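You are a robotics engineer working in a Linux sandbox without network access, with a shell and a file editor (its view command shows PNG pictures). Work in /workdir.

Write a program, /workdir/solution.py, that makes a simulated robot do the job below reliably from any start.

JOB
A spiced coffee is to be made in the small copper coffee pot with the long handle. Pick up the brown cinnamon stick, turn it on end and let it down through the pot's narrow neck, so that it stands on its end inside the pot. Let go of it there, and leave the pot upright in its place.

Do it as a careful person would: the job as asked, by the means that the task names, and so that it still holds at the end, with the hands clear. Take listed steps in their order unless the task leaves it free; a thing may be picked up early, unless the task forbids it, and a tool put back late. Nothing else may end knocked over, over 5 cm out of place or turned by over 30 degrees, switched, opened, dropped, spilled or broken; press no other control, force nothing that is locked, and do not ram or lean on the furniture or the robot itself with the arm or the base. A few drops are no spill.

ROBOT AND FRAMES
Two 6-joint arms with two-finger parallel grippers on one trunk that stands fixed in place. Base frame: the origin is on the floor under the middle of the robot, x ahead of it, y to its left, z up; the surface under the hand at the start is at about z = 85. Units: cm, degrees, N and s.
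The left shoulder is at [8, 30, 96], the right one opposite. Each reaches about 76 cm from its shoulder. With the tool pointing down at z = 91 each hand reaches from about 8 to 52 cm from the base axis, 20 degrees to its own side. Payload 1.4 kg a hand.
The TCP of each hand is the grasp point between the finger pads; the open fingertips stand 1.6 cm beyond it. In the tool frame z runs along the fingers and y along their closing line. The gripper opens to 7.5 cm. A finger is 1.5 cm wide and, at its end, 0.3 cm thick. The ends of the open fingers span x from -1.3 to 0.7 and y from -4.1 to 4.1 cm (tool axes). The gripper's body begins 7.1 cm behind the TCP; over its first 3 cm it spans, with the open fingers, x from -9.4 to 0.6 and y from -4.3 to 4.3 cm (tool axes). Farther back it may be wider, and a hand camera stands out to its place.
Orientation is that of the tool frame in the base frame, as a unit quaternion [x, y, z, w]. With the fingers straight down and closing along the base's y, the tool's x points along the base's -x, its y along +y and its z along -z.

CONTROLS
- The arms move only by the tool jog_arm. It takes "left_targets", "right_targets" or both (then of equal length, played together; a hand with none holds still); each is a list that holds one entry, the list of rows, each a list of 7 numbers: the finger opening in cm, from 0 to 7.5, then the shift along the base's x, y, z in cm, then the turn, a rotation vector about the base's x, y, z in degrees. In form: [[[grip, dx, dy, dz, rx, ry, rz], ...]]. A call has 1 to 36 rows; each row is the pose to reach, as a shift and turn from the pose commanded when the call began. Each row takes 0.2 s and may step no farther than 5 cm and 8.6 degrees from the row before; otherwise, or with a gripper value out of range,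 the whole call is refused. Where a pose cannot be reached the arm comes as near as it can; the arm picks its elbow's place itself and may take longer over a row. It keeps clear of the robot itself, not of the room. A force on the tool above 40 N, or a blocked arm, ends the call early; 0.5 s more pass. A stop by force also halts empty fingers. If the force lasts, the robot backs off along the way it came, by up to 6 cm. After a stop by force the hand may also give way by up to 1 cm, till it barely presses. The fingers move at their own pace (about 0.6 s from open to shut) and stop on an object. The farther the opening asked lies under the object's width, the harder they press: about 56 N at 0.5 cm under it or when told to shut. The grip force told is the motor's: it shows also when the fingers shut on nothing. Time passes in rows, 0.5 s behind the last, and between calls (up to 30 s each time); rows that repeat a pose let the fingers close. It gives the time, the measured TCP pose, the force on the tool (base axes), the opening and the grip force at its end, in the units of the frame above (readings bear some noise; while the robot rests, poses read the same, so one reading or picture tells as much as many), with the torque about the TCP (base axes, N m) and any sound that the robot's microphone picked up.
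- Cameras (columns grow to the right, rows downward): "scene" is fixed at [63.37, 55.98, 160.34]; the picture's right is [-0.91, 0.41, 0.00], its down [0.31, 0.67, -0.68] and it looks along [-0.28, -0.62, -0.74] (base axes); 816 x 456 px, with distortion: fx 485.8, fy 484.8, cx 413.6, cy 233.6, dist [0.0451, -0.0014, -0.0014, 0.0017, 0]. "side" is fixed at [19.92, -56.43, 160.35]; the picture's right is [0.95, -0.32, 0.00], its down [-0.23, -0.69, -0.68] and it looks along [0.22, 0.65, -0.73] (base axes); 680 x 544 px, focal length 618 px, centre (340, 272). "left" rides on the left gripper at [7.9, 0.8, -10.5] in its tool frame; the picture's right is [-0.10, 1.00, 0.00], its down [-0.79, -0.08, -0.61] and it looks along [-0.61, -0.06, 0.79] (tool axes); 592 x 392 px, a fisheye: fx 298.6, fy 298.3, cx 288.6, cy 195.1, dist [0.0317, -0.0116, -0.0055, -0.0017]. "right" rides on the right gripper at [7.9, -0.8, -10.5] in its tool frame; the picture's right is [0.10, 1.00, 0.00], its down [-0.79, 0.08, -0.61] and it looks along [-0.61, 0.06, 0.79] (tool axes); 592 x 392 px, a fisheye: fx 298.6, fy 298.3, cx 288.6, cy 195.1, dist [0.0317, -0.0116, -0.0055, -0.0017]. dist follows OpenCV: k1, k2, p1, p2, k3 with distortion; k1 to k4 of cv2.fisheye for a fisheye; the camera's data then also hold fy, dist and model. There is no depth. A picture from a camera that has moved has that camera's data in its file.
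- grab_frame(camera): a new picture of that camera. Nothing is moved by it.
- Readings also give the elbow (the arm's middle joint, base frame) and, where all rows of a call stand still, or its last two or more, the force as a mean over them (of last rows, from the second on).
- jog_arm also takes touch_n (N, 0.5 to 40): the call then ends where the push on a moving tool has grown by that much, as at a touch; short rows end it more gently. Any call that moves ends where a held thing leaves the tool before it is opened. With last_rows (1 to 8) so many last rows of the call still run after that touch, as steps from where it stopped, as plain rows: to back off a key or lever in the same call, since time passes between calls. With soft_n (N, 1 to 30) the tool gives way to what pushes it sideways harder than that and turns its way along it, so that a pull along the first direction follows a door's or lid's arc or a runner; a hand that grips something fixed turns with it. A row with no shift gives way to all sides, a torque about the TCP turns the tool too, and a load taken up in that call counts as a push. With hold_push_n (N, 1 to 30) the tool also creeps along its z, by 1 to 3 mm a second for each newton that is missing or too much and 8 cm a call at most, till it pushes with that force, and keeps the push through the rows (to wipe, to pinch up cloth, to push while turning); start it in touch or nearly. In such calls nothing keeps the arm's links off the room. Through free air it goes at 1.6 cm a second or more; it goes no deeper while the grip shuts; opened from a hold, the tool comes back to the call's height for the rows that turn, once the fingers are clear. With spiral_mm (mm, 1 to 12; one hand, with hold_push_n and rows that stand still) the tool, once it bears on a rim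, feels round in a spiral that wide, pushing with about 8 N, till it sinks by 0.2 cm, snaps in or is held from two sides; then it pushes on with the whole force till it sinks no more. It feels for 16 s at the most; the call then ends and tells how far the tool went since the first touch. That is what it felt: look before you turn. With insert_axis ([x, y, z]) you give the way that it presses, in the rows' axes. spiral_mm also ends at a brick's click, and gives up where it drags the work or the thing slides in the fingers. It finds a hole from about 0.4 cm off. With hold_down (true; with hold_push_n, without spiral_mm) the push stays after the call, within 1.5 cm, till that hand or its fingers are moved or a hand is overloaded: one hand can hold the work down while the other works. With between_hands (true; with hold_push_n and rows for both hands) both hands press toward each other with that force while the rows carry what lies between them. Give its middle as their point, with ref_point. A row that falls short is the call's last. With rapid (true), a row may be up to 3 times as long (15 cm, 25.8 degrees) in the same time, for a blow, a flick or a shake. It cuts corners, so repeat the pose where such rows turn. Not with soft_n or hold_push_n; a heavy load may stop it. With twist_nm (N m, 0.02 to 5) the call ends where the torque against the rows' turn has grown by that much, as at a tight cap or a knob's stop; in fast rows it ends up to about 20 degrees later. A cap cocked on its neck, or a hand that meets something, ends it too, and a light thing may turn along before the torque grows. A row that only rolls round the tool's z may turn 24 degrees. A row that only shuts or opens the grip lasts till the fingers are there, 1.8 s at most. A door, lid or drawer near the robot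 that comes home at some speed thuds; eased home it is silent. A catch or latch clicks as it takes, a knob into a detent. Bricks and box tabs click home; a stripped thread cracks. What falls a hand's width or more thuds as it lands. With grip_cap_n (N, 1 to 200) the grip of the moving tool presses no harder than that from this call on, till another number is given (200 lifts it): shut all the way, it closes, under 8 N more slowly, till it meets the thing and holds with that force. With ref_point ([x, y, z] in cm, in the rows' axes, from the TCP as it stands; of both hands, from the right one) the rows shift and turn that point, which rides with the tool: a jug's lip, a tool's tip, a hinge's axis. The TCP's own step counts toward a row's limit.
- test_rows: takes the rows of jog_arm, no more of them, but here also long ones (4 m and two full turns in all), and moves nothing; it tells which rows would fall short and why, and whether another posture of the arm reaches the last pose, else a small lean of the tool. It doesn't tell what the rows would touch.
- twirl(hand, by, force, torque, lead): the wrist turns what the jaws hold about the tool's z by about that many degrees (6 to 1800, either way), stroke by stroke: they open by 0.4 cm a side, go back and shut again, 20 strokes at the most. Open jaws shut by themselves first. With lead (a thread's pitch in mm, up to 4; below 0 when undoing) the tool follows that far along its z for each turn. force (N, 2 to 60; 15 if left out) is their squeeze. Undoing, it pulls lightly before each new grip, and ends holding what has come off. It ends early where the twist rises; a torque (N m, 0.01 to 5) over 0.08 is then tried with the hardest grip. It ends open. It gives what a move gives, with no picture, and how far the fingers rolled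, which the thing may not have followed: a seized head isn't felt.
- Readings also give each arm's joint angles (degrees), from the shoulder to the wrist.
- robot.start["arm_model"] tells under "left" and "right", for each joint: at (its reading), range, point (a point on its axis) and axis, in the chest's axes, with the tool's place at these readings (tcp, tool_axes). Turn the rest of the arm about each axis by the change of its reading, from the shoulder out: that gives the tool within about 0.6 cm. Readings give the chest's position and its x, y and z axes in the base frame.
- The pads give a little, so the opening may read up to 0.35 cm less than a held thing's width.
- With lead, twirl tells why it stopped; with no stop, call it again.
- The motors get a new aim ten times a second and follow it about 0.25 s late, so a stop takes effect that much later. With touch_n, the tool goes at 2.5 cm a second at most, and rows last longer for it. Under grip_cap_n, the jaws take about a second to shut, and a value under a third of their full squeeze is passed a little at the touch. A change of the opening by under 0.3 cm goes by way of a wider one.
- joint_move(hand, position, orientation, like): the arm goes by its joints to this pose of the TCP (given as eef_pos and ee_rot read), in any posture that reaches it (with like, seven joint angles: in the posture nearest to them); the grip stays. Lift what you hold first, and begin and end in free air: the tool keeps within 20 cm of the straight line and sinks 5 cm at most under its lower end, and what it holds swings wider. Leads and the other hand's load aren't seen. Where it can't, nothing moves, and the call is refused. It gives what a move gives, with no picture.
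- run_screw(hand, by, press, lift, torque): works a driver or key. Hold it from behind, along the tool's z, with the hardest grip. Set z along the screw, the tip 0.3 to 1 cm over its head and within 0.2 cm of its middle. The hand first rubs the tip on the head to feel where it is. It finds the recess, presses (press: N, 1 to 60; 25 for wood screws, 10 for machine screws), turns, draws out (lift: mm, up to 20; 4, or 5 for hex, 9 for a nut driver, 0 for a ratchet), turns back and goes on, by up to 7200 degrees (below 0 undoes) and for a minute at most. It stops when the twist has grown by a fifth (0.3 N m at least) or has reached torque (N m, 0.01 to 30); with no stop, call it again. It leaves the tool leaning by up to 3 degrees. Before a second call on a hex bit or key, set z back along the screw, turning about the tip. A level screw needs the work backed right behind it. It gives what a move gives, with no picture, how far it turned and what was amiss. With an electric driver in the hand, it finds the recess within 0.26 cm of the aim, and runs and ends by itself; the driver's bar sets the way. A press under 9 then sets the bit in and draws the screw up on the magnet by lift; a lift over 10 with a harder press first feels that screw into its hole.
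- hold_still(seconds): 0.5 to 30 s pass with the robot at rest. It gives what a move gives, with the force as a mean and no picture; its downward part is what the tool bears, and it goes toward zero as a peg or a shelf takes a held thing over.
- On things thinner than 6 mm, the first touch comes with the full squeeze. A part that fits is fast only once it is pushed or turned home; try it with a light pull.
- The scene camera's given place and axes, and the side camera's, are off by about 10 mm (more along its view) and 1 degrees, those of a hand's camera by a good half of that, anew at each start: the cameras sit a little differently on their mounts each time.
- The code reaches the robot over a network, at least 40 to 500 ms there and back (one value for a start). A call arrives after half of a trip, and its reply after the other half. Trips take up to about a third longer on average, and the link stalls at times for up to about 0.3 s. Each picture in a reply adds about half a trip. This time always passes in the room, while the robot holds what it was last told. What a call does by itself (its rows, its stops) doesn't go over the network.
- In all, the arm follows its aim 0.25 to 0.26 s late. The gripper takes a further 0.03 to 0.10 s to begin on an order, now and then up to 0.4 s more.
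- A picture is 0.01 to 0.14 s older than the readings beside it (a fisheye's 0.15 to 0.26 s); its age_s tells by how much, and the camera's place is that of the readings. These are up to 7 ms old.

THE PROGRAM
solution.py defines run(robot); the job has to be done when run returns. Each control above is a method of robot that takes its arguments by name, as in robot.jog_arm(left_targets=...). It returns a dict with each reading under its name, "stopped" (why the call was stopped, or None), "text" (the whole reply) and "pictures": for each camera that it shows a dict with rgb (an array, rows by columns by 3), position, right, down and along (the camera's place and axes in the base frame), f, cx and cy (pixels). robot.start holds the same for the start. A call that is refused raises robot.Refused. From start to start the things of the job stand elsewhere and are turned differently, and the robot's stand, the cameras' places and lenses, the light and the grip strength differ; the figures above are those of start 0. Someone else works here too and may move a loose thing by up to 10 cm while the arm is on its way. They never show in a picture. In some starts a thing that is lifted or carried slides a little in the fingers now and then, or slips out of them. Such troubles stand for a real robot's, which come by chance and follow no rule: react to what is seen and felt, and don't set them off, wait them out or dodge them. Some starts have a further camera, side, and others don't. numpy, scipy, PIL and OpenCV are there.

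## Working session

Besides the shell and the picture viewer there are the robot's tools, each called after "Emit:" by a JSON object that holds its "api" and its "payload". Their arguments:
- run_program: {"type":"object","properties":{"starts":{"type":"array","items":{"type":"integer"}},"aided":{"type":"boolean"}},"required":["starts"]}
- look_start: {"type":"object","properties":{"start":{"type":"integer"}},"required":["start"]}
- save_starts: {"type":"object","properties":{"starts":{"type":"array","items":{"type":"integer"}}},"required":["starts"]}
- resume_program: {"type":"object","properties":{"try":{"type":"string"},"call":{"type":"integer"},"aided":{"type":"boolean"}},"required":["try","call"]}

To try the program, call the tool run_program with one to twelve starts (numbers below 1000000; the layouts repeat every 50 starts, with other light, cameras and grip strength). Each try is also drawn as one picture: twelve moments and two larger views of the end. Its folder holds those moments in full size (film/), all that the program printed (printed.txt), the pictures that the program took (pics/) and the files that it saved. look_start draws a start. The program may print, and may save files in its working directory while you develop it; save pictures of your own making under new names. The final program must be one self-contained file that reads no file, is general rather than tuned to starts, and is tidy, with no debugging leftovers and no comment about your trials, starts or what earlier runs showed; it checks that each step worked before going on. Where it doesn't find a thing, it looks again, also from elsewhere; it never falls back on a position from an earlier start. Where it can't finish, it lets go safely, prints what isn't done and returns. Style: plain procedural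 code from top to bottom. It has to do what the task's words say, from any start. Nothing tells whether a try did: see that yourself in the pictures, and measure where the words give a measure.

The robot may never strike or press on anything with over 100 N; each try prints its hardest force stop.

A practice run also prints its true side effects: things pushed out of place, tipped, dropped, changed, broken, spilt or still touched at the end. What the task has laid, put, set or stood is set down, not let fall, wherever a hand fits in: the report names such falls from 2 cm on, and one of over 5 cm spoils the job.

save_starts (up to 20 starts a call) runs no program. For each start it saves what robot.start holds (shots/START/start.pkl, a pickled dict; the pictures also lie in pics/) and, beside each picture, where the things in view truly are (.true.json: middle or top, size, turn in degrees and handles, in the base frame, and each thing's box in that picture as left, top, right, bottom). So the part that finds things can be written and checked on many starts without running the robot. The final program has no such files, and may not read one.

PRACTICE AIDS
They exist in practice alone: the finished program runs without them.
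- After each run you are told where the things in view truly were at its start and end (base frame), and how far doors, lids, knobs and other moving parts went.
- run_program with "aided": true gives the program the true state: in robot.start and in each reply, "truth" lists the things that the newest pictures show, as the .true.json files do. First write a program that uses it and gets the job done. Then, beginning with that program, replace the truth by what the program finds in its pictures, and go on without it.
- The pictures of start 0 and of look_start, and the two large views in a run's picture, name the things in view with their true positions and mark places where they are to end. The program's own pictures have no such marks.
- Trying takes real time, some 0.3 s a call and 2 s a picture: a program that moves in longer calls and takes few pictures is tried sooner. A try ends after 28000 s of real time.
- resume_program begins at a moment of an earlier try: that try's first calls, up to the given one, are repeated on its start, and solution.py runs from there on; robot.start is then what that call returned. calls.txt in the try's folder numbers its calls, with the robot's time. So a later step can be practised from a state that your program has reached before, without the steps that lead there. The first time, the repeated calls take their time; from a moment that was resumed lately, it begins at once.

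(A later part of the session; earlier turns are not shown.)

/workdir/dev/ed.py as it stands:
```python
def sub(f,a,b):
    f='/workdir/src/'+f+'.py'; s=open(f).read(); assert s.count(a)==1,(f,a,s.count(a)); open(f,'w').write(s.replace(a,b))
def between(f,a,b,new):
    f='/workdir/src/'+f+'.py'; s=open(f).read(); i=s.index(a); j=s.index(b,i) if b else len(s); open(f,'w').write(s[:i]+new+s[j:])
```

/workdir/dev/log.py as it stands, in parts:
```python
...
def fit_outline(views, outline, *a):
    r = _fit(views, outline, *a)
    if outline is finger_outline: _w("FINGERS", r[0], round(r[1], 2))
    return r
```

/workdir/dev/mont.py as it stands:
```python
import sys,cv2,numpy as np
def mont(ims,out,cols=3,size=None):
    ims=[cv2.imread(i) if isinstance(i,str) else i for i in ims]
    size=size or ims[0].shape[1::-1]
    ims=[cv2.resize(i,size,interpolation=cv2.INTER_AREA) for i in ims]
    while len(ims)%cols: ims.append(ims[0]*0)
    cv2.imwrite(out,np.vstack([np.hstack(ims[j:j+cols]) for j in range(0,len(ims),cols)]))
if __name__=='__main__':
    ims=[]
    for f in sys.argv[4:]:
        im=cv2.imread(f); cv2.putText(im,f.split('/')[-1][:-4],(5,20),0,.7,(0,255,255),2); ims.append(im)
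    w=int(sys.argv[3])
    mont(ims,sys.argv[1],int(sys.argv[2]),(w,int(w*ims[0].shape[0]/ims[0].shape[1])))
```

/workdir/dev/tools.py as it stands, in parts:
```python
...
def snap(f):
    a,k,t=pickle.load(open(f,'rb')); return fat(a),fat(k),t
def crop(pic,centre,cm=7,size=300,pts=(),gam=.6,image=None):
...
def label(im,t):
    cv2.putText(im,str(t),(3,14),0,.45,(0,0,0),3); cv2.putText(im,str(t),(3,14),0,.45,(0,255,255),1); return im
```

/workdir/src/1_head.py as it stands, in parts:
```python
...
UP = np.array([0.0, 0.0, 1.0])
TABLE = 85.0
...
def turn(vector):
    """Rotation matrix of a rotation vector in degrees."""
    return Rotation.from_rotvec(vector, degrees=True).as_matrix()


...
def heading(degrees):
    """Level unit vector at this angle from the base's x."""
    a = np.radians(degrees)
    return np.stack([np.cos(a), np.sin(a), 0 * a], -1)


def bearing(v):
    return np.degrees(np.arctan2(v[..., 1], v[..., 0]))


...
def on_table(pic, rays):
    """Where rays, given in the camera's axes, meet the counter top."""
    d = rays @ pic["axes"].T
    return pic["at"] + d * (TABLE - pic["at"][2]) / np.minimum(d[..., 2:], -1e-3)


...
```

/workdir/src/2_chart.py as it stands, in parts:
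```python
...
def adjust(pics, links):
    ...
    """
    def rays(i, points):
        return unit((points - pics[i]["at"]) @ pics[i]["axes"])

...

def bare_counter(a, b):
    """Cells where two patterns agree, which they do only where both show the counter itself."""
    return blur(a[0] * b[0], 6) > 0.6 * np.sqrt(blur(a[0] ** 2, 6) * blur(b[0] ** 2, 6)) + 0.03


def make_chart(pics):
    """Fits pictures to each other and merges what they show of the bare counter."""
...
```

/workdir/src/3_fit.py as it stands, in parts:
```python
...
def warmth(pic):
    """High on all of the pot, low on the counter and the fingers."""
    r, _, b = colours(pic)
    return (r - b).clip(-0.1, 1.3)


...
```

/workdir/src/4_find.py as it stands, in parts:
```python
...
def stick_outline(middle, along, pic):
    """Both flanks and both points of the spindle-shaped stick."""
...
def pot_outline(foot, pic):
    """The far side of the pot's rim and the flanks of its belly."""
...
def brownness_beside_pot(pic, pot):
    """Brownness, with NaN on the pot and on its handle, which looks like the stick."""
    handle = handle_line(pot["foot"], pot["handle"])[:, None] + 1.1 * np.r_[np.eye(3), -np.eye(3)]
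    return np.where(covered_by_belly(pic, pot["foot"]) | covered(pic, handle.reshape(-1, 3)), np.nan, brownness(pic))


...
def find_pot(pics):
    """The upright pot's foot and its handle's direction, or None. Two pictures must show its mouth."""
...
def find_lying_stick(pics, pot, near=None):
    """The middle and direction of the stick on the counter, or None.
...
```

```bash
cd /workdir && cat src/8_steps.py; cat build.sh; cat dev/log.py
```

```text
# ---------------------------------------------------------------- the steps of the job

def go_to_lookout(rig, hand, x, y, z, yaw, pitch):
    """Takes the empty hand to a high pose, given for the left hand and mirrored for the right one."""
    side = HANDS[hand]
    travel(rig, hand, posture_for(rig, hand, np.array([x, side * y, z]), facing(side * yaw, pitch)), TALLEST)
    if rig[hand]["opening"] != OPEN:
        set_opening(rig, hand, OPEN)


def lift_hands(rig):
    """Takes both hands straight up, clear of whatever stands near them, and then back."""
    for hand in HANDS:
        position, axes = read_pose(rig, hand)
        follow(rig, hand, [posture_for(rig, hand, position + rise * UP, axes) for rise in (5, 10)])
        go_to_lookout(rig, hand, *WALL_LOOKOUTS[0])


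def calibrate_mount(rig, hand):
    """Finds how the camera sits on the hand, from the dark fingertips against the wall."""
    fits = []
    for lookout in WALL_LOOKOUTS:
        go_to_lookout(rig, hand, *lookout)
        pic, (position, axes) = grab(rig, hand), read_pose(rig, hand)
        pic["at"], pic["axes"] = axes.T @ (pic["at"] - position), axes.T @ pic["axes"]
        fits += [fit_outline([(pic, -pic["rgb"][..., 0], 20)], finger_outline, [*depth * pic["axes"][:, 2], 0, 0, 0],
                             [2, 2, 2, 0.6, 0.6, 0.6], (1.5, 1.0, 0.6, 0.3, 0.2, 0.1)) for depth in (0, -1.2, 1.2)]
        x, share = max(fits, key=lambda fit: fit[1])
        if share > (0.55 if lookout is WALL_LOOKOUTS[-1] else 0.72):
            rig[hand]["mount"] = turn(x[3:]).T @ (pic["at"] - x[:3]), turn(x[3:]).T @ pic["axes"]
            return
    raise RuntimeError("the " + hand + " camera does not show its fingers clearly")


def survey(rig, lookouts):
    """Charts the counter anew, parks the hands and finds the pot. Returns the pictures."""
    pics = []
    for hand in sorted(HANDS, key=lambda hand: read_pose(rig, hand)[0][2]):
        if "mount" not in rig[hand]:
            calibrate_mount(rig, hand)
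        for lookout in [*lookouts, PARKED]:
            go_to_lookout(rig, hand, *lookout)
            rig[hand].update(shift=np.zeros(3), twist=np.eye(3))
            if lookout is not PARKED:
                pics.append(grab(rig, hand))
    parked = {camera: grab(rig, camera) for camera in rig["cameras"]}
    pics += parked.values()
    rig["chart"] = make_chart(pics)
    for camera, pic in parked.items():
        if camera in HANDS:
            learn_error(rig, camera, pic)
        else:
            rig["fixed"][camera] = pic["at"], pic["axes"]
    pot = find_pot(pics)
    if pot is None:
        raise RuntimeError("the pot is not seen standing upright")
    rig["pot"] = pot
    return pics


def pot_moved(rig, pics):
    """Notes where the pictures show the pot, and tells whether that is a new place."""
    pot = find_pot(pics) or rig["pot"]
    moved = length(pot["foot"] - rig["pot"]["foot"]) > 0.7
    rig["pot"] = pot if moved else dict(rig["pot"], foot=pot["foot"])
    return moved


def overlook_pot(rig, hand, held=None):
    """Takes the hand to where its camera looks into the pot, past the stick if it holds it."""
    foot = rig["pot"]["foot"]
    aside, pitch, beside, distance = choices(np.arange(-60, 61, 10.0), np.arange(10, 71, 5.0),
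                                             [0.0] if held is None else [-0.3, 0.3], np.arange(16, 36, 2.0))
    axes = facing(bearing(foot - rig[hand]["point"][0]) + aside, pitch)
    sight = rig[hand]["mount"][0] + distance[:, None] * unit(np.c_[-0.37 + 0 * beside, beside, 0.93 + 0 * beside])
    positions = foot + RIM_HEIGHT * UP - apply(axes, sight)
    q, margin = inverse(rig[hand], *as_read(rig[hand], positions, axes))
    cost = ((8 - margin).clip(0) + (TALLEST + 0.5 - lowest_height(rig[hand], q, held)).clip(0) * 3
            + pitch / 30 + distance / 8 + (aside / 50) ** 2)
    if held is not None:
        below = positions + axes @ held["middle"] - CORNER
        cost += 0.15 * (10 - np.nan_to_num(sample(rig["border"], below[:, 1::-1]))).clip(0)
    travel(rig, hand, q[np.argmin(cost)], TALLEST, held)
    return look_all(rig, hand)


def pick_up(rig, grip):
    """Grips the lying stick and lifts it a little. Notes its pose in the tool frame."""
    hand, axes = grip["hand"], grip["axes"]
    rig[hand]["opening"] = 3.2
    goal = posture_for(rig, hand, grip["position"], axes)
    travel(rig, hand, raised(rig[hand], goal, TALLEST), TALLEST)
    for height in (4, None):
        pics = look_all(rig, hand)
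        moved = pot_moved(rig, pics)
        stick = find_lying_stick(pics, rig["pot"], near=grip["middle"])
        if moved or stick is None or length(stick["middle"] - grip["middle"]) > 1.5:
            raise RuntimeError("things are no longer where they were")
        skew = (bearing(stick["along"]) - grip["angle"] + 90) % 180 - 90
        if abs(skew) > 10:
            raise RuntimeError("the stick has been turned")
        position = stick["middle"] + turn(skew * UP) @ (grip["position"] - grip["middle"])
        axes = turn(skew * UP) @ grip["axes"]
        if height:
            follow(rig, hand, [raised(rig[hand], posture_for(rig, hand, position, axes), height)], step=2)

    rig[hand]["opening"] = 2.8 - abs(grip["roll"]) / 50
    settle(rig, hand, position, axes, 0.25, rise=1.8)
    look(rig, hand)
    sink(rig, hand, position, axes)
    set_opening(rig, hand, 0, grip_cap_n=15)
    if holding(rig, hand):
        set_opening(rig, hand, 0, grip_cap_n=200)
    position, axes = tool_pose(rig, hand)
    held = {"middle": axes.T @ (stick["middle"] - position) * [1, 0, 1],
            "along": unit(axes.T @ heading(grip["angle"] + skew) * [1, 0, 1])}
    rig["taken"], rig["held"] = dict(grip, position=position, axes=axes), held
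    if holding(rig, hand):
        follow(rig, hand, [raised(rig[hand], joint_angles(rig, hand), 2, held)], step=0.8)
    if not holding(rig, hand):
        raise RuntimeError("the fingers did not get hold of the stick")


def lay_down(rig, grip):
    """Lays the held stick on the counter at the grip's pose, or beside it if the pot is in the way."""
    hand, axes, held = grip["hand"], grip["axes"], rig["held"]
    offsets = np.transpose(choices(np.arange(-12.0, 13), np.arange(-12.0, 13), [0]))
    border = np.nan_to_num(sample(rig["border"], (grip["middle"] + offsets - CORNER)[:, 1::-1]))
    cost = (pose_cost(rig, hand, grip["position"] + offsets, np.array([axes] * len(offsets))).clip(max=100)
            + 2 * length(offsets) + 5 * (4 - border).clip(0)
            + 10 * (8 - length(grip["middle"] + offsets - rig["pot"]["foot"])).clip(0))
    position = grip["position"] + offsets[np.argmin(cost)]
    tips = position + (held["middle"] + np.outer([-3, 3], held["along"])) @ axes.T
    position = position + max(TABLE + STICK_RADIUS - 0.2 - tips[:, 2].min(), 0) * UP
    travel(rig, hand, raised(rig[hand], posture_for(rig, hand, position, axes), 3, held), 3, held)
    look(rig, hand)
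    settle(rig, hand, position, axes, 0.8, rise=1.5)
    sink(rig, hand, position, axes)
    set_opening(rig, hand, 1.7)
    set_opening(rig, hand, 2.8)
    settle(rig, hand, position, axes, 1.5, rise=3)


def sight_pot(rig, pic):
    """Tells whether the picture shows the pot where it should be."""
    x, share = fit_outline([(pic, warmth(pic), 0.25)], lambda x, pic: pot_outline(rig["pot"]["foot"] + x, pic),
                           np.zeros(3), [0.2, 0.2, 0.1], (0.8, 0.4, 0.2, 0.1))
    return share > 0.25 and length(x) < 0.8


def check_held(rig, hand, pics):
    """Measures again how the stick sits in the fingers."""
    held = find_held_stick(pics, rig["pot"], tool_pose(rig, hand), rig["held"]) if holding(rig, hand) else None
    if held is None:
        raise RuntimeError("the stick is not seen in the fingers")
    return held


def over_pot(rig, axes, height):
    """Tool position with the held stick's end at that height and its line through the neck.

    Deep down, the line goes nearer to the side that the stick leans to, so that it has little room to tip.
    """
    down = axes @ rig["held"]["along"]
    aside = -(down * [1, 1, 0]) / max(length(down[:2]), 0.07) * 0.7 * (1 - height / HOVER)
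    end = rig["pot"]["foot"] + aside + NECK_HEIGHT * UP + down * (height - NECK_HEIGHT) / down[2]
    return end - axes @ lower_end(rig["held"])


def bring_over_pot(rig, hand):
    """Turns the held stick on end and takes it above the pot's mouth. Returns the tool's axes there."""
    for again in range(4):
        pics = overlook_pot(rig, hand, rig["held"])
        if pot_moved(rig, pics):
            continue
        if not sight_pot(rig, pics[0]):
            break
        held = rig["held"] = check_held(rig, hand, pics)
        axes, cost = plan_lowering(rig, hand, held)
        if cost == np.inf:
            raise RuntimeError("the stick cannot be let down as it is held")
        travel(rig, hand, posture_for(rig, hand, over_pot(rig, axes, HOVER), axes, lower_end(held)), TALLEST, held)
        pic = look(rig, hand)
        ends = np.array([lower_end(held), lower_end(check_held(rig, hand, [pic]))])
        slid = length(np.subtract(*unit(ends - rig[hand]["mount"][0]))) > (0.06 if again else 0.02)
        if sight_pot(rig, pic) and not slid:
            return axes
    raise RuntimeError("the stick could not be brought over the pot")


def stand_in_pot(rig, hand):
    """Lets the held stick down to the pot's floor, lets go and withdraws. Tells whether it is seen standing."""
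    axes = bring_over_pot(rig, hand)
    end = lower_end(rig["held"])
    for height, rise in [(RIM_HEIGHT + 1.2, 0), (4, 0), (POT_FLOOR, 1.3)]:
        miss = settle(rig, hand, over_pot(rig, axes, height), axes, 0.3, end, rise)
        if miss > 1.2 or not holding(rig, hand):
            raise RuntimeError("the stick did not go down into the pot")
        if height == 4:
            look(rig, hand)
    if sink(rig, hand, over_pot(rig, axes, POT_FLOOR), axes, end) > 1:
        raise RuntimeError("the stick did not reach the pot's floor")
    set_opening(rig, hand, 1.9)
    settle(rig, hand, over_pot(rig, axes, POT_FLOOR + 4), axes, 1)
    pics = overlook_pot(rig, hand)
    pot = find_pot(pics)
    return pot is not None and length(pot["foot"] - rig["pot"]["foot"]) < 2 and find_standing_stick(pics, pot)


def do_next_step(rig, lookouts):
    """Looks over the counter and moves the stick to the pot or to a better spot. Tells whether the job is done."""
    pics = survey(rig, lookouts)
    stick = find_lying_stick(pics, rig["pot"])
    if stick is None:
        if find_standing_stick(pics, rig["pot"]):
            return True
        raise RuntimeError("the stick is seen neither on the counter nor in the pot")
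    rig["room"], rig["border"] = map_obstacles(pics, rig["pot"], stick)
    grip, better = plan_grip(rig, stick)
    pick_up(rig, grip)
    if better is None:
        return stand_in_pot(rig, grip["hand"])
    lay_down(rig, better)
    return False


def let_go(rig):
    """Lays a stick that is still held back where it was taken, and opens fingers that are shut on nothing."""
    for hand in HANDS:
        if holding(rig, hand):
            lay_down(rig, rig["taken"])
        elif rig[hand]["opening"] == 0:
            set_opening(rig, hand, min(max(rig["reply"][hand + "_width"] + 0.7, 1.9), OPEN))


def run(robot):
    rig = {"robot": robot, "reply": robot.start, "cameras": list(robot.start["pictures"]), "fixed": {}}
    for hand in HANDS:
        rig[hand] = dict(read_arm(robot.start, hand), aim=joint_angles(rig, hand), opening=OPEN,
                         shift=np.zeros(3), twist=np.eye(3))
    done, lookouts = False, LOOKOUTS
    for attempt in range(10):
        try:
            if attempt == 0:
                lift_hands(rig)
            let_go(rig)
            done = do_next_step(rig, lookouts)
        except (RuntimeError, robot.Refused) as trouble:
            print("Trouble:", trouble)
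            lookouts = LOOKOUTS + FURTHER_LOOKOUTS[attempt % 2]
        if done:
            break
    print("The cinnamon stick stands in the pot." if done else "Not done: the stick is not seen standing in the pot.")
    try:
        let_go(rig)
        for hand in HANDS:
            go_to_lookout(rig, hand, *PARKED)
    except (RuntimeError, robot.Refused) as trouble:
        print("Not done: the hands are not parked, as", trouble)
#!/bin/sh
cd /workdir
cat src/*.py > solution.py
if [ "$1" != final ]; then cat dev/log.py >> solution.py; fi
python3 -m py_compile solution.py && wc -l solution.py


# ---- development logging
import pickle as _pk, time as _tm, traceback as _tb, copy as _cp
np.set_printoptions(precision=2, suppress=True, linewidth=220)
_S = {"depth": 0, "t": 0, "calls": 0, "truth": {}, "snap": []}
_F = open("dbg.txt", "w")
def _w(*a):
    print("%6.1f %3d" % (_S["t"], _S["calls"]), "  " * _S["depth"], *a, file=_F, flush=True)
def _fmt(v):
        if "robot" in v: return ""
        if "rgb" in v: return "pic"
        return "{" + " ".join("%s=%s" % (k, _fmt(x)) for k, x in v.items()) + "}"
    if isinstance(v, np.ndarray):
        if v.shape == (3, 3): return "z" + str(v[:, 2]) + "y" + str(v[:, 1])
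        return str(v) if v.size < 10 else "arr"
    if isinstance(v, (list, tuple)): return "(" + ",".join(_fmt(x) for x in v[:8]) + ")"
    if isinstance(v, float): return "%.2f" % v
    return str(v)
def _slim(v):
        return {k: (x.astype(np.uint8) if k in ("rgb", "bare") else tuple(c.astype(np.float16) for c in x) if k == "chart" else x.astype(np.float16) if k == "room" else _slim(x)) for k, x in v.items() if k not in ("robot", "pictures", "text")}
    if isinstance(v, (list, tuple)): return type(v)(_slim(x) for x in v)
    return _cp.deepcopy(v)
def _wrap(name, snap=False, quiet=False):
    if name not in globals(): return
    f = globals()[name]
    def g(*a, **k):
        if not quiet: _w(">", name, *[_fmt(x) for x in a], _fmt(k) if k else "")
        if snap:
            _pk.dump((_slim(a), _slim(k), _S["truth"]), open("snap_%03d_%s.pkl" % (_S["calls"], name), "wb"))
        _S["depth"] += 1
        try:
            r = f(*a, **k)
        except Exception as e:
            _w("!", name, repr(e)); raise
        finally:
            _S["depth"] -= 1
        if name == "learn_error":
            arm = a[0][a[1]]; _w("err", a[1], arm["shift"], turn_vector(arm["twist"]), "tool", _fmt(tool_pose(a[0], a[1])))
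        elif r is not None or quiet: _w("<", name, _fmt(r))
        return r
    globals()[name] = g
for _n in "calibrate_mount survey pick_up lay_down stand_in_pot settle travel let_go sink overlook_pot".split(): _wrap(_n)
for _n in "plan_grip check_held sight_pot find_standing_stick".split(): _wrap(_n, snap=True)
for _n in "find_pot find_lying_stick".split(): _wrap(_n, snap=True, quiet=True)
for _n in "learn_error place_on_chart find_held_stick".split(): _wrap(_n, quiet=True)
class _Proxy:
    def __init__(s, r): s._r = r
    def __getattr__(s, n):
        v = getattr(s._r, n)
        if n in ("start", "Refused"): return v
        def g(**k):
            r = v(**k); _S["calls"] += 1
            _S["t"] = r.get("time", _S["t"])
            tr = r.get("truth")
            if tr:
                for t in (tr["things"] if isinstance(tr, dict) else tr):
                    if t["name"] in ("cinnamon stick", "copper coffee pot"):
                        d = {k: t[k] for k in t if k in ("centre", "top", "size", "yaw", "tilt")}
                        if _S["truth"].get(t["name"]) != d: _w("TRUE", t["name"], d)
                        _S["truth"] = dict(_S["truth"], **{t["name"]: d})
            if n == "grab_frame": _w("grab", k["camera"])
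            if n == "jog_arm":
                for h in HANDS:
                    if h + "_targets" in k:
                        rows = k[h + "_targets"][0]
                        _w("jog", h, len(rows), np.array(rows[-1]), "->", r[h + "_eef_pos"], "F", r[h + "_force"], "w", r[h + "_width"], r[h + "_finger_force"], "q", np.array(r[h + "_joint angles"])[JOINTS], r["stopped"] or "",
                           *[(x, r[x]) for x in r if not x.startswith(("left_", "right_", "chest", "left joints", "right joints")) and x not in ("time", "stopped", "text", "pictures", "truth")])
            return r
        return g
_run = run
def run(robot):
    try:
        _run(_Proxy(robot))
    except Exception:
        _w(_tb.format_exc()); raise
    _w("end")
_jog = jog
def jog(rig, hand, *a, **k):
    try:
        return _jog(rig, hand, *a, **k)
    finally:
        _w("   lag", rig[hand]["aim"] - joint_angles(rig, hand))
_fit = fit_outline
def fit_outline(views, outline, *a):
    r = _fit(views, outline, *a)
    if outline is finger_outline: _w("FINGERS", r[0], round(r[1], 2))
    return r
```

```bash
cd /workdir && ls runs/012_start20 | head -60; grep -n -v "lag\|jog" runs/012_start20/dbg.txt | cut -c1-260 | sed -n 30,130p
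```

```text
calls.txt
dbg.txt
film
film.png
pics
printed.txt
snap_022_find_lying_stick.pkl
snap_022_find_pot.pkl
snap_022_plan_grip.pkl
snap_027_find_lying_stick.pkl
snap_027_find_pot.pkl
snap_032_find_lying_stick.pkl
snap_032_find_pot.pkl
snap_055_find_lying_stick.pkl
snap_055_find_pot.pkl
snap_055_plan_grip.pkl
snap_060_find_lying_stick.pkl
snap_060_find_pot.pkl
snap_065_find_lying_stick.pkl
snap_065_find_pot.pkl
snap_088_find_lying_stick.pkl
snap_088_find_pot.pkl
snap_088_plan_grip.pkl
snap_093_find_lying_stick.pkl
snap_093_find_pot.pkl
snap_098_find_lying_stick.pkl
snap_098_find_pot.pkl
snap_121_find_lying_stick.pkl
snap_121_find_pot.pkl
snap_121_plan_grip.pkl
snap_126_find_lying_stick.pkl
snap_126_find_pot.pkl
snap_131_find_lying_stick.pkl
snap_131_find_pot.pkl
snap_154_find_lying_stick.pkl
snap_154_find_pot.pkl
snap_154_plan_grip.pkl
snap_159_find_lying_stick.pkl
snap_159_find_pot.pkl
snap_164_find_lying_stick.pkl
snap_164_find_pot.pkl
snap_187_find_lying_stick.pkl
snap_187_find_pot.pkl
snap_187_plan_grip.pkl
snap_192_find_lying_stick.pkl
snap_192_find_pot.pkl
snap_197_find_lying_stick.pkl
snap_197_find_pot.pkl
snap_220_find_lying_stick.pkl
snap_220_find_pot.pkl
snap_220_plan_grip.pkl
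snap_225_find_lying_stick.pkl
snap_225_find_pot.pkl
snap_230_find_lying_stick.pkl
snap_230_find_pot.pkl
snap_253_find_lying_stick.pkl
snap_253_find_pot.pkl
snap_253_plan_grip.pkl
snap_258_find_lying_stick.pkl
snap_258_find_pot.pkl
54:  43.4  20    grab right
55:  43.4  21    grab left
56:  43.4  22    grab side
57:  43.4  22    err right [ 0.23  1.06 -0.99] [-0.45  0.62 -0.48] tool ([ 32.48 -29.   111.05],z[ 0.53  0.35 -0.77]y[-0.56  0.83 -0.01])
58:  43.4  22    err left [ 0.3  -1.46 -1.29] [-1.52  1.86  0.42] tool ([ 32.47  28.58 110.65],z[ 0.51 -0.38 -0.77]y[ 0.56  0.83 -0.04])
59:  43.4  22    < find_pot {foot=[ 64.55 -11.17  85.  ] handle=158.00}
60:  43.4  22  < survey (pic,pic,pic,pic,pic,pic,pic,pic)
61:  43.4  22  < find_lying_stick {middle=[48.38 -5.82 85.6 ] along=[0.26 0.97 0.  ]}
62:  43.4  22  > plan_grip  {middle=[48.38 -5.82 85.6 ] along=[0.26 0.97 0.  ]} 
63:  43.4  22  < plan_grip ({position=[47.44 -8.38 86.75] axes=z[ 0.32  0.65 -0.69]y[-0.95  0.25 -0.21] middle=[48.38 -5.82 85.6 ] angle=255.05 roll=12.00 slant=-45.00 shift=2.00 cost=5.76 hand=right},{position=[ 47.65 -12.68  86.78] axes=z[ 0.09  0.7  -0.71]y
64:  43.4  22  > pick_up  {position=[47.44 -8.38 86.75] axes=z[ 0.32  0.65 -0.69]y[-0.95  0.25 -0.21] middle=[48.38 -5.82 85.6 ] angle=255.05 roll=12.00 slant=-45.00 shift=2.00 cost=5.76 hand=right} 
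65:  43.4  22    > travel  right [ 19.71   4.05 111.99   8.77  59.67 -50.38] 12 
68:  60.2  24    grab right
69:  60.2  24    < place_on_chart True
70:  60.2  24    err right [-0.28  0.3  -0.75] [-1.12  0.56 -0.99] tool ([ 47.3   -9.14 100.97],z[ 0.51  0.69 -0.51]y[-0.84  0.3  -0.45])
71:  60.2  25    grab scene
72:  60.2  26    grab left
73:  60.2  26    < place_on_chart True
74:  60.2  26    err left [ 0.32 -1.46 -1.31] [-1.72  1.86  0.52] tool ([ 32.45  28.61 110.62],z[ 0.51 -0.38 -0.77]y[ 0.56  0.83 -0.04])
75:  60.2  27    grab side
76:  60.2  27    < find_pot {foot=[ 64.61 -11.17  85.  ] handle=158.00}
77:  60.2  27    < find_lying_stick {middle=[48.37 -5.9  85.6 ] along=[0.24 0.97 0.  ]}
78:  66.9  28    TRUE copper coffee pot {'centre': [53.5, -4.2, 90.4], 'size': [16.6, 6.4, 10.7], 'yaw': 155.0, 'tilt': 0}
81:  66.9  29    grab right
82:  66.9  29    < place_on_chart True
83:  66.9  29    err right [-0.3   0.2  -0.43] [-1.24  0.31 -0.95] tool ([47.88 -8.52 91.57],z[ 0.38  0.67 -0.64]y[-0.92  0.25 -0.29])
84:  66.9  30    grab scene
85:  66.9  31    grab left
86:  66.9  31    < place_on_chart True
87:  66.9  31    err left [ 0.32 -1.45 -1.31] [-1.63  1.84  0.56] tool ([ 32.44  28.62 110.61],z[ 0.51 -0.38 -0.77]y[ 0.56  0.83 -0.04])
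88:  66.9  32    grab side
89:  66.9  32    < find_pot {foot=[57.35 -6.4  85.  ] handle=154.00}
90:  66.9  32    < find_lying_stick {middle=[48.36 -5.92 85.6 ] along=[0.27 0.96 0.  ]}
91:  66.9  32    ! pick_up RuntimeError('things are no longer where they were')
92:  66.9  32  > let_go  
93:  66.9  32  > survey  ((38,17,106,-22,22),(55,16,105,-16,38),(48,3,104,-35,30),(46,32,106,8,30)) 
94:  66.9  32    > travel  right [21.01  7.91 77.03 72.34 88.3  -1.39] 12 
99:  78.8  35    grab right
100:  78.8  35    > travel  right [15.95 31.31 53.76 56.93 89.97 -0.03] 12 
103:  82.7  37    grab right
104:  82.7  37    > travel  right [32.53 39.73 38.92 71.37 88.76 -2.13] 12 
107:  86.2  39    grab right
108:  86.2  39    > travel  right [-2.2  12.45 74.64 63.03 92.89  5.03] 12 
111:  91.8  41    grab right
112:  91.8  41    > travel  right [-11.84 -15.69  89.58  76.25  62.03 -39.24] 12 
115:  95.7  42    > travel  left [21.04  5.81 77.41 73.64 91.44 -2.24] 12 
118:  99.2  44    grab left
119:  99.2  44    > travel  left [15.94 31.28 53.82 56.9  89.96 -0.05] 12 
122: 103.2  46    grab left
123: 103.2  46    > travel  left [32.52 39.66 39.05 71.31 88.76 -2.15] 12 
126: 106.7  48    grab left
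127: 106.7  48    > travel  left [-2.22 12.44 74.66 63.01 92.89  5.01] 12 
130: 112.2  50    grab left
131: 112.2  50    > travel  left [-11.88 -15.69  89.59  76.26  62.02 -39.29] 12 
134: 116.2  52    grab scene
135: 116.2  53    grab right
136: 116.2  54    grab left
137: 116.2  55    grab side
138: 116.2  55    err right [ 0.53  2.15 -1.81] [-0.48  0.61 -0.46] tool ([ 32.81 -27.92 110.18],z[ 0.53  0.35 -0.77]y[-0.56  0.83 -0.01])
139: 116.2  55    err left [ 0.58 -2.55 -2.17] [-1.6   1.93  0.51] tool ([ 32.74  27.49 109.85],z[ 0.51 -0.38 -0.77]y[ 0.56  0.83 -0.04])
140: 116.2  55    < find_pot {foot=[56.2 -6.4 85. ] handle=152.00}
141: 116.2  55  < survey (pic,pic,pic,pic,pic,pic,pic,pic)
142: 116.2  55  < find_lying_stick {middle=[47.88 -5.68 85.6 ] along=[0.26 0.97 0.  ]}
143: 116.2  55  > plan_grip  {middle=[47.88 -5.68 85.6 ] along=[0.26 0.97 0.  ]} 
144: 116.2  55  < plan_grip ({position=[47.38 -7.31 86.66] axes=z[ 0.23  0.67 -0.71]y[-0.96  0.26 -0.07] middle=[47.88 -5.68 85.6 ] angle=255.17 roll=4.00 slant=-45.00 shift=1.00 cost=2.59 hand=right},{position=[ 45.56 -21.65  86.67] axes=z[ 0.18  0.68 -0.71]y
145: 116.2  55  > pick_up  {position=[47.38 -7.31 86.66] axes=z[ 0.23  0.67 -0.71]y[-0.96  0.26 -0.07] middle=[47.88 -5.68 85.6 ] angle=255.17 roll=4.00 slant=-45.00 shift=1.00 cost=2.59 hand=right} 
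146: 116.2  55    > travel  right [ 18.17   6.45 104.73  19.61  55.04 -49.08] 12 
149: 141.7  57    grab right
150: 141.7  57    < place_on_chart True
151: 141.7  57    err right [-0.63  0.91 -1.18] [-1.2   0.48 -0.93] tool ([ 46.43  -8.61 101.14],z[ 0.43  0.72 -0.55]y[-0.9   0.28 -0.33])
152: 141.7  58    grab scene
153: 141.7  59    grab left
154: 141.7  59    < place_on_chart True
155: 141.7  59    err left [ 0.59 -2.53 -2.17] [-1.6   1.79  0.53] tool ([ 32.72  27.52 109.82],z[ 0.51 -0.38 -0.77]y[ 0.56  0.83 -0.04])
156: 141.7  60    grab side
157: 141.7  60    < find_pot {foot=[56.4  -6.41 85.  ] handle=152.00}
158: 141.7  60    < find_lying_stick {middle=[47.9  -5.68 85.6 ] along=[0.17 0.98 0.  ]}
161: 148.6  62    grab right
162: 148.6  62    < place_on_chart True
163: 148.6  62    err right [-0.79  0.87 -0.65] [-1.35  0.31 -0.77] tool ([47.85 -7.39 91.38],z[ 0.24  0.7  -0.67]y[-0.97  0.18 -0.16])
164: 148.6  63    grab scene
165: 148.6  64    grab left
166: 148.6  64    < place_on_chart True
167: 148.6  64    err left [ 0.6  -2.53 -2.17] [-1.61  1.81  0.53] tool ([ 32.72  27.52 109.82],z[ 0.51 -0.38 -0.77]y[ 0.56  0.83 -0.04])
168: 148.6  65    grab side
169: 148.6  65    < find_pot {foot=[55.97 -5.46 85.  ] handle=156.00}
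170: 148.6  65    < find_lying_stick {middle=[47.87 -5.7  85.6 ] along=[0.26 0.97 0.  ]}
171: 148.6  65    ! pick_up RuntimeError('things are no longer where they were')
172: 148.6  65  > let_go  
173: 148.6  65  > survey  ((38,17,106,-22,22),(55,16,105,-16,38),(60,26,103,-30,40),(31,20,103,-35,15)) 
174: 148.6  65    > travel  right [19.56  8.55 75.76 72.96 87.71 -2.53] 12 
179: 160.2  68    grab right
180: 160.2  68    > travel  right [15.95 31.31 53.76 56.93 89.97 -0.03] 12 
183: 163.9  70    grab right
184: 163.9  70    > travel  right [  0.42  42.07  40.92  60.88  71.5  -23.5 ] 12 
187: 167.3  72    grab right
188: 167.3  72    > travel  right [ 21.81  -3.76  96.05  73.08  86.61 -12.75] 12 
191: 172.8  74    grab right
192: 172.8  74    > travel  right [-11.84 -15.69  89.58  76.25  62.03 -39.24] 12 
195: 176.4  75    > travel  left [19.32  5.14 76.04 75.66 90.75 -3.79] 12 
198: 179.6  77    grab left
```

```bash
cd /workdir && cat dev/load.py dev/ed.py dev/sum.py; ls dev; cat dev/tools.py 2>/dev/null
```

```text
import glob
exec(''.join(open(f).read() for f in sorted(glob.glob('src/*.py')))+open('dev/tools.py').read())
def sub(f,a,b):
    f='/workdir/src/'+f+'.py'; s=open(f).read(); assert s.count(a)==1,(f,a,s.count(a)); open(f,'w').write(s.replace(a,b))
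def between(f,a,b,new):
    f='/workdir/src/'+f+'.py'; s=open(f).read(); i=s.index(a); j=s.index(b,i) if b else len(s); open(f,'w').write(s[:i]+new+s[j:])
import sys,re,glob,numpy as np
for d in sorted(glob.glob(f'runs/{sys.argv[1]}*'),key=lambda d:(d[:8],int(d.split('start')[1]))):
    L=open(d+'/dbg.txt').read().splitlines(); out=[]; S=P=None; P0=None; inpot=False
    for l in L:
        m=re.search(r'TRUE (\w+).*?(\{.*\})',l)
        if m:
            v=eval(m[2])
            if m[1]=='cinnamon': Sp,S=S,v
            else:
                if P and (np.hypot(*np.subtract(v['centre'],P['centre'])[:2])>.35 or v['tilt']!=P['tilt']): out.append(f"[{l.split()[1]}] POT {np.subtract(v['centre'],P['centre']).round(1)} tilt {v['tilt']}")
                P=v
        if '< plan_grip' in l:
            g=re.findall(r'hand=(\w)',l); f=lambda k:[round(float(x)) for x in re.findall(k+r'=(\S+?)[ }]',l)]
            out.append(f"{g[0].upper()}{'relay' if len(g)>1 else 'END'} r{f('roll')} s{f('slant')[0]} c{f('cost')}")
        if re.search(r'! (pick_up|stand_in|lay_down|survey|plan_grip|calib)',l) : out.append(f"[{l.split()[1]}] "+l.split('!')[1].replace('RuntimeError','')[:90])
        if '> stand_in_pot' in l: inpot=True
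        if '> survey' in l: inpot=False
        if '> overlook' in l: out.append('o')
        if 'place_on_chart False' in l: out.append(f'[{l.split()[1]}]nochart')
        if '< sight_pot False' in l: out.append(f'[{l.split()[1]}]nosight')
        if inpot and re.search(r'jog \w+ \d+ \[ *1\.9',l) and S:
            inpot=False; f=np.array(P['centre'][:2])-5.1*np.array([np.cos(np.radians(P['yaw'])),np.sin(np.radians(P['yaw']))])
            out.append(f"REL z{Sp['centre'][2]} off{np.hypot(*(Sp['centre'][:2]-f)):.1f} lean{abs(90-Sp['tilt'])}")
        if 'Traceback' in l: out.append('CRASH')
    print(d[5:],L[-1].split()[0]+'s',' | '.join(out).replace('o | o','oo'),f"=> z{S['centre'][2]} lean{abs(90-S['tilt'])}" if S else '')
base.py
ed.py
ex7.py
ex_common.py
keep.pkl
load.py
loc.py
log.py
mont.py
reach.py
sinks.py
stand.pkl
sum.py
t1.py
t2.py
t3.py
t4.py
t5.py
t6.py
tools.py
import sys; sys.path.insert(0,'dev')
from mont import mont
import pickle,time,json,glob
np.set_printoptions(precision=2,suppress=True,linewidth=200)
def section(p,o,a,b,ra,rb,s=40,gam=.5):
    A,B=np.meshgrid(np.arange(ra[0],ra[1],1/s),np.arange(rb[1],rb[0],-1/s))
    u=project(p,o+A[...,None]*a+B[...,None]*b).astype(np.float32)
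    im=cv2.remap(p['rgb'],u,None,cv2.INTER_CUBIC)[...,::-1]; im=np.ascontiguousarray((255*(im/255)**gam).astype(np.uint8))
    for x in range(ra[0],ra[1]):
        for y in range(rb[0],rb[1]): cv2.circle(im,((x-ra[0])*s,(rb[1]-y)*s),3 if x%5==0 and y%5==0 else 1,(0,255,0) if x*y else (0,0,255),-1)
    return im
def truth_of(i):
    th={}
    for f in glob.glob(f'shots/{i%50}/pics/*.true.json'):
        for t in json.load(open(f))['things']: th[t['name']]=t
    return th
def fat(v):
    if isinstance(v,dict): return {k:(x.astype(np.float32) if k in('rgb','bare','room') else tuple(c.astype(np.float32) for c in x) if k=='chart' else fat(x)) for k,x in v.items()}
    if isinstance(v,(list,tuple)): return type(v)(fat(x) for x in v)
    return v
def snap(f):
    a,k,t=pickle.load(open(f,'rb')); return fat(a),fat(k),t
def crop(pic,centre,cm=7,size=300,pts=(),gam=.6,image=None):
    u=project(pic,np.array(centre,float)); r=cm*pic['f']/length(centre-pic['at']); s=size/2/r
    M=np.array([[s,0,size/2-s*u[0]],[0,s,size/2-s*u[1]]])
    src=pic['rgb'][...,::-1] if image is None else np.dstack([np.nan_to_num(image)*255]*3)
    im=cv2.warpAffine(src.astype(np.float32),M,(size,size),flags=cv2.INTER_CUBIC).clip(0,255)
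    im=np.ascontiguousarray((255*(im/255)**gam).astype(np.uint8))
    for P,c in zip(pts,[(0,255,0),(255,255,0),(255,0,255)]):
        for p in (project(pic,np.reshape(P,(-1,3)))-u)*s+size/2: cv2.circle(im,(int(round(p[0])),int(round(p[1]))),1,c,-1)
    return im
def label(im,t):
    cv2.putText(im,str(t),(3,14),0,.45,(0,0,0),3); cv2.putText(im,str(t),(3,14),0,.45,(0,255,255),1); return im
```

```bash
cd /workdir && cat > dev/t7.py <<'E'
exec(open('dev/load.py').read())
ims=[]
for n in (60,65):
    (pics,),k,t=snap(f'runs/012_start20/snap_{n:03d}_find_pot.pkl')
    pot=find_pot(pics); print(pot,t)
    for p in pics:
        x,sh=fit_outline([(p,warmth(p),.25)],lambda x,pic: pot_outline(np.r_[x,TABLE],pic),pot['foot'][:2],[1,1],(1.0,.6,.3,.2))
        print(p['at'],p['read'][0],np.array(p['position']),x,sh)
        ims.append(label(crop(p,pot['foot']+4*UP,9,340,[pot_outline(pot['foot'],p)[0]]),n))
cv2.imwrite('pics/a.png',np.vstack([np.hstack(ims[:4]),np.hstack(ims[4:])]))
E
python3 dev/t7.py; for d in runs/012*; do echo $d; grep -m2 " err " $d/dbg.txt | cut -c1-70; done
```

```text
{'foot': array([56.4 , -6.41, 85.  ]), 'handle': np.float64(152.0)} {'cinnamon stick': {'centre': [48.7, -5.9, 85.6], 'size': [8.0, 1.2, 1.2], 'yaw': 75.0, 'tilt': 0}, 'copper coffee pot': {'centre': [53.5, -4.2, 90.4], 'size': [16.6, 6.4, 10.7], 'yaw': 155.0, 'tilt': 0}}
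[ 43.67 -22.48 100.71] [ 44.95 -21.27  99.92] [ 44.11 -22.37 101.99] [56.34 -6.97] 0.45
[ 24.88  44.55 162.85] [ 25.59  46.51 168.34] [ 25.59  46.51 168.34] [56.32 -5.59] 0.85
[ 22.89  35.53 112.83] [ 22.9   35.51 112.85] [ 22.09  37.98 114.91] [55.49 -5.1 ] 0.8
[ 30.93 -41.67 166.56] [ 30.67 -43.47 171.65] [ 30.67 -43.47 171.65] [56.42 -6.48] 0.875
{'foot': array([55.97, -5.46, 85.  ]), 'handle': np.float64(156.0)} {'cinnamon stick': {'centre': [48.7, -5.9, 85.6], 'size': [8.0, 1.2, 1.2], 'yaw': 75.0, 'tilt': 0}, 'copper coffee pot': {'centre': [53.5, -4.2, 90.4], 'size': [16.6, 6.4, 10.7], 'yaw': 155.0, 'tilt': 0}}
[ 46.49 -21.44  92.43] [ 46.61 -21.39  91.86] [ 47.   -21.28  93.15] [58.06 -4.2 ] 0.4
[ 24.88  44.55 162.85] [ 25.59  46.51 168.34] [ 25.59  46.51 168.34] [56.3  -5.54] 0.85
[ 22.89  35.53 112.83] [ 22.88  35.53 112.83] [ 22.09  37.98 114.91] [55.46 -5.04] 1.0
[ 30.93 -41.67 166.56] [ 30.67 -43.47 171.65] [ 30.67 -43.47 171.65] [56.42 -6.43] 0.475
runs/012_start18
  40.5  22    err right [-0.16  0.75 -0.53] [1.46 0.73 1.1 ] tool ([ 3
  40.5  22    err left [-0.11 -0.38 -0.35] [ 0.5  -1.02 -2.52] tool ([
runs/012_start19
  44.2  22    err right [ 0.17  1.   -0.73] [ 2.12  0.99 -1.02] tool (
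  44.2  22    err left [ 0.01 -0.94 -1.08] [-0.52  1.89  1.68] tool ([
runs/012_start20
  43.4  22    err right [ 0.23  1.06 -0.99] [-0.45  0.62 -0.48] tool (
  43.4  22    err left [ 0.3  -1.46 -1.29] [-1.52  1.86  0.42] tool ([
runs/012_start22
  39.4  22    err right [0.17 1.13 0.1 ] [-1.34 -3.9   2.12] tool ([ 3
  39.4  22    err left [ 0.27 -0.43 -1.16] [2.16 1.58 0.5 ] tool ([ 32
runs/012_start7
  43.5  22    err right [ 0.4   0.99 -1.08] [ 1.66  2.76 -2.28] tool (
  43.5  22    err left [ 0.22 -0.64 -0.04] [-1.23 -2.1   1.62] tool ([
runs/012_start8
  42.1  22    err right [-0.16  1.12 -1.03] [0.41 1.69 2.35] tool ([ 3
  42.1  22    err left [ 0.06 -1.   -1.58] [1.47 3.03 0.18] tool ([ 32
```

View /workdir/pics/a.png

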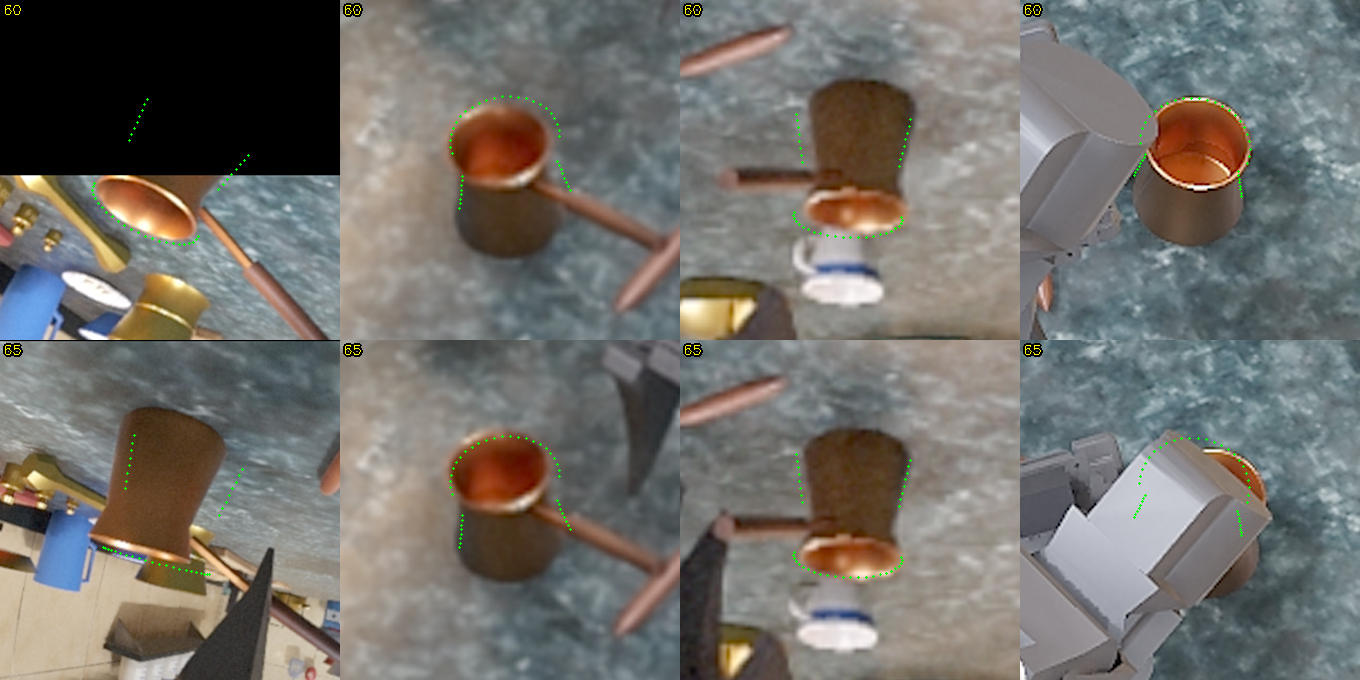

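```bash
cd /workdir && cp -r src /tmp/src_v12 && python3 - <<'E'
exec(open('dev/ed.py').read())
between('2_chart','    def rays(i, points):','def bare_counter','''    def carried(points, old, new):
        return on_table(new, (points - old["at"]) @ old["axes"])

    before = [dict(pic) for pic in pics]
    spread = np.repeat([[1.0, 3.0] if p.get("model") == "fisheye" else [1.2, 1.0] for p in pics], 3, axis=1)

    def misfit(x):
        for pic, change in zip(pics, x.reshape(-1, 6) * spread):
            pic["at"], pic["axes"] = pic["read"][0] + change[:3], turn(change[3:]) @ pic["read"][1]
        gaps = []
        for i, j, pairs in links:
            points = carried(pairs[:, 0], before[i], pics[i])
            gaps.append((points if j is None else carried(points, pics[j], before[j])) - pairs[:, 1])
        return np.concatenate([x, np.concatenate(gaps)[:, :2].ravel() / 0.1])

    misfit(least_squares(misfit, np.zeros(6 * len(pics)), max_nfev=20).x)


''')
E
cat > dev/t8.py <<'E'
import os
os.environ['OMP_NUM_THREADS']='1'; os.environ['OPENBLAS_NUM_THREADS']='1'
exec(open('dev/load.py').read())
cv2.setNumThreads(1)
from multiprocessing import Pool
def one(f):
    global RIM_HEIGHT,RIM_RADIUS,STICK_HALF
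    (pics,),k,t=snap(f)
    if len(pics)<7: return
    for p in pics: p['at'],p['axes']=p['read']
    t0=time.process_time(); make_chart(pics); dt=time.process_time()-t0
    A=np.array([p['at'] for p in pics]);B=np.array([p['read'][0] for p in pics])
    o=lambda X:X-np.r_[X[:,:2].mean(0),TABLE]
    sc=(o(A)*o(B)).sum()/(o(B)**2).sum()
    pot=find_pot(pics); P=t.get('copper coffee pot'); S=t.get('cinnamon stick')
    if pot is None: return f+' nopot'
    tf=np.array(P['centre'])-5.1*heading(P['yaw'])
    h0,r0,s0=RIM_HEIGHT,RIM_RADIUS,STICK_HALF
    def ol(x,pic):
        global RIM_HEIGHT,RIM_RADIUS
        RIM_HEIGHT,RIM_RADIUS=x[2:]; return pot_outline(np.r_[x[:2],TABLE],pic)
    x,sh=fit_outline([(p,warmth(p),.25) for p in pics],ol,[*pot['foot'][:2],h0,r0],[1,1,1,1],(.5,.3,.2))
    RIM_HEIGHT,RIM_RADIUS=h0,r0
    st=find_lying_stick(pics,pot); y=np.zeros(4)*np.nan
    if st:
        def ol(x,pic):
            global STICK_HALF
            STICK_HALF=x[3]; return stick_outline(np.r_[x[:2],TABLE+.6],heading(x[2]),pic)
        y,_=fit_outline([(p,brownness_beside_pot(p,pot),.1) for p in pics],ol,[*st['middle'][:2],bearing(st['along']),4],[1,1,8,1],(.3,.2))
        STICK_HALF=s0
    return f"{f[5:26]} n{len(pics)} {dt:.1f}s scale {sc:.3f} pot{(pot['foot']-tf)[:2]} rim{x[2:]} {sh:.2f} stick{y[:2]-S['centre'][:2]} half {y[3]:.2f}"
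fs=sorted(glob.glob('runs/012*/snap_022_find_pot.pkl')+glob.glob('runs/011*/snap_022_find_pot.pkl')+glob.glob('runs/010*/snap_022_find_pot.pkl'))+['runs/012_start20/snap_055_find_pot.pkl','runs/012_start20/snap_088_find_pot.pkl']
with Pool(os.cpu_count()) as p:
    for r in p.imap(one,fs): print(r)
E
nproc; time python3 dev/t8.py
```

```text
2
011_start13/snap_022_ n8 5.7s scale 1.000 pot[-0.02 -0.08] rim[6.57 2.85] 0.93 stick[-0.03 -0.08] half 3.91
011_start14/snap_022_ n8 5.6s scale 0.999 pot[-0.03  0.07] rim[6.66 2.8 ] 0.74 stick[0.03 0.02] half 3.91
011_start15/snap_022_ n8 5.6s scale 0.999 pot[ 0.75 -0.03] rim[6.66 2.87] 0.91 stick[0.47 0.02] half 3.93
011_start16/snap_022_ n8 5.8s scale 0.999 pot[-0.    0.12] rim[6.66 2.79] 0.75 stick[-0.15  0.01] half 3.87
011_start17/snap_022_ n8 5.5s scale 1.001 pot[0.22 0.21] rim[6.58 2.85] 0.88 stick[0.13 0.03] half 3.86
011_start7/snap_022_f n8 5.5s scale 1.001 pot[0.26 0.12] rim[6.62 2.81] 0.94 stick[0.28 0.03] half 3.84
011_start8/snap_022_f n8 5.6s scale 1.000 pot[-0.17  0.2 ] rim[6.64 2.81] 0.80 stick[-0.06  0.22] half 3.86
011_start9/snap_022_f n8 5.9s scale 1.000 pot[ 0.25 -0.58] rim[6.61 2.86] 0.86 stick[ 0.24 -0.49] half 3.92
012_start18/snap_022_ n8 5.4s scale 0.999 pot[-0.05 -0.05] rim[6.68 2.84] 0.75 stick[ 0. -0.] half 3.99
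012_start19/snap_022_ n8 5.6s scale 1.000 pot[0.24 0.13] rim[6.62 2.83] 0.82 stick[0.2  0.08] half 3.87
012_start20/snap_022_ n8 5.6s scale 1.000 pot[ 0.1  -0.16] rim[6.57 2.84] 0.91 stick[ 0.24 -0.1 ] half 4.01
012_start22/snap_022_ n8 5.4s scale 1.000 pot[0.2  0.31] rim[6.69 2.77] 0.89 stick[0.19 0.18] half 3.82
012_start7/snap_022_f n8 5.5s scale 1.000 pot[0.25 0.12] rim[6.61 2.82] 0.94 stick[0.28 0.03] half 3.85
012_start8/snap_022_f n8 5.6s scale 1.000 pot[-0.16  0.23] rim[6.64 2.8 ] 0.80 stick[-0.03  0.2 ] half 3.85
012_start20/snap_055_ n12 12.7s scale 1.000 pot[ 0.13 -0.16] rim[6.67 2.83] 0.87 stick[ 0.18 -0.13] half 3.99
012_start20/snap_088_ n12 12.7s scale 1.000 pot[ 0.14 -0.14] rim[6.68 2.81] 0.94 stick[ 0.21 -0.13] half 4.00
real	1m18.639s
user	2m33.076s
sys	0m1.342s
```

```bash
cd /workdir && python3 - <<'E'
exec(open('dev/ed.py').read())
sub('8_steps','rig["pot"]["foot"]) > 0.7','rig["pot"]["foot"]) > 1')
E
./build.sh
```

```text
1227 solution.py
```

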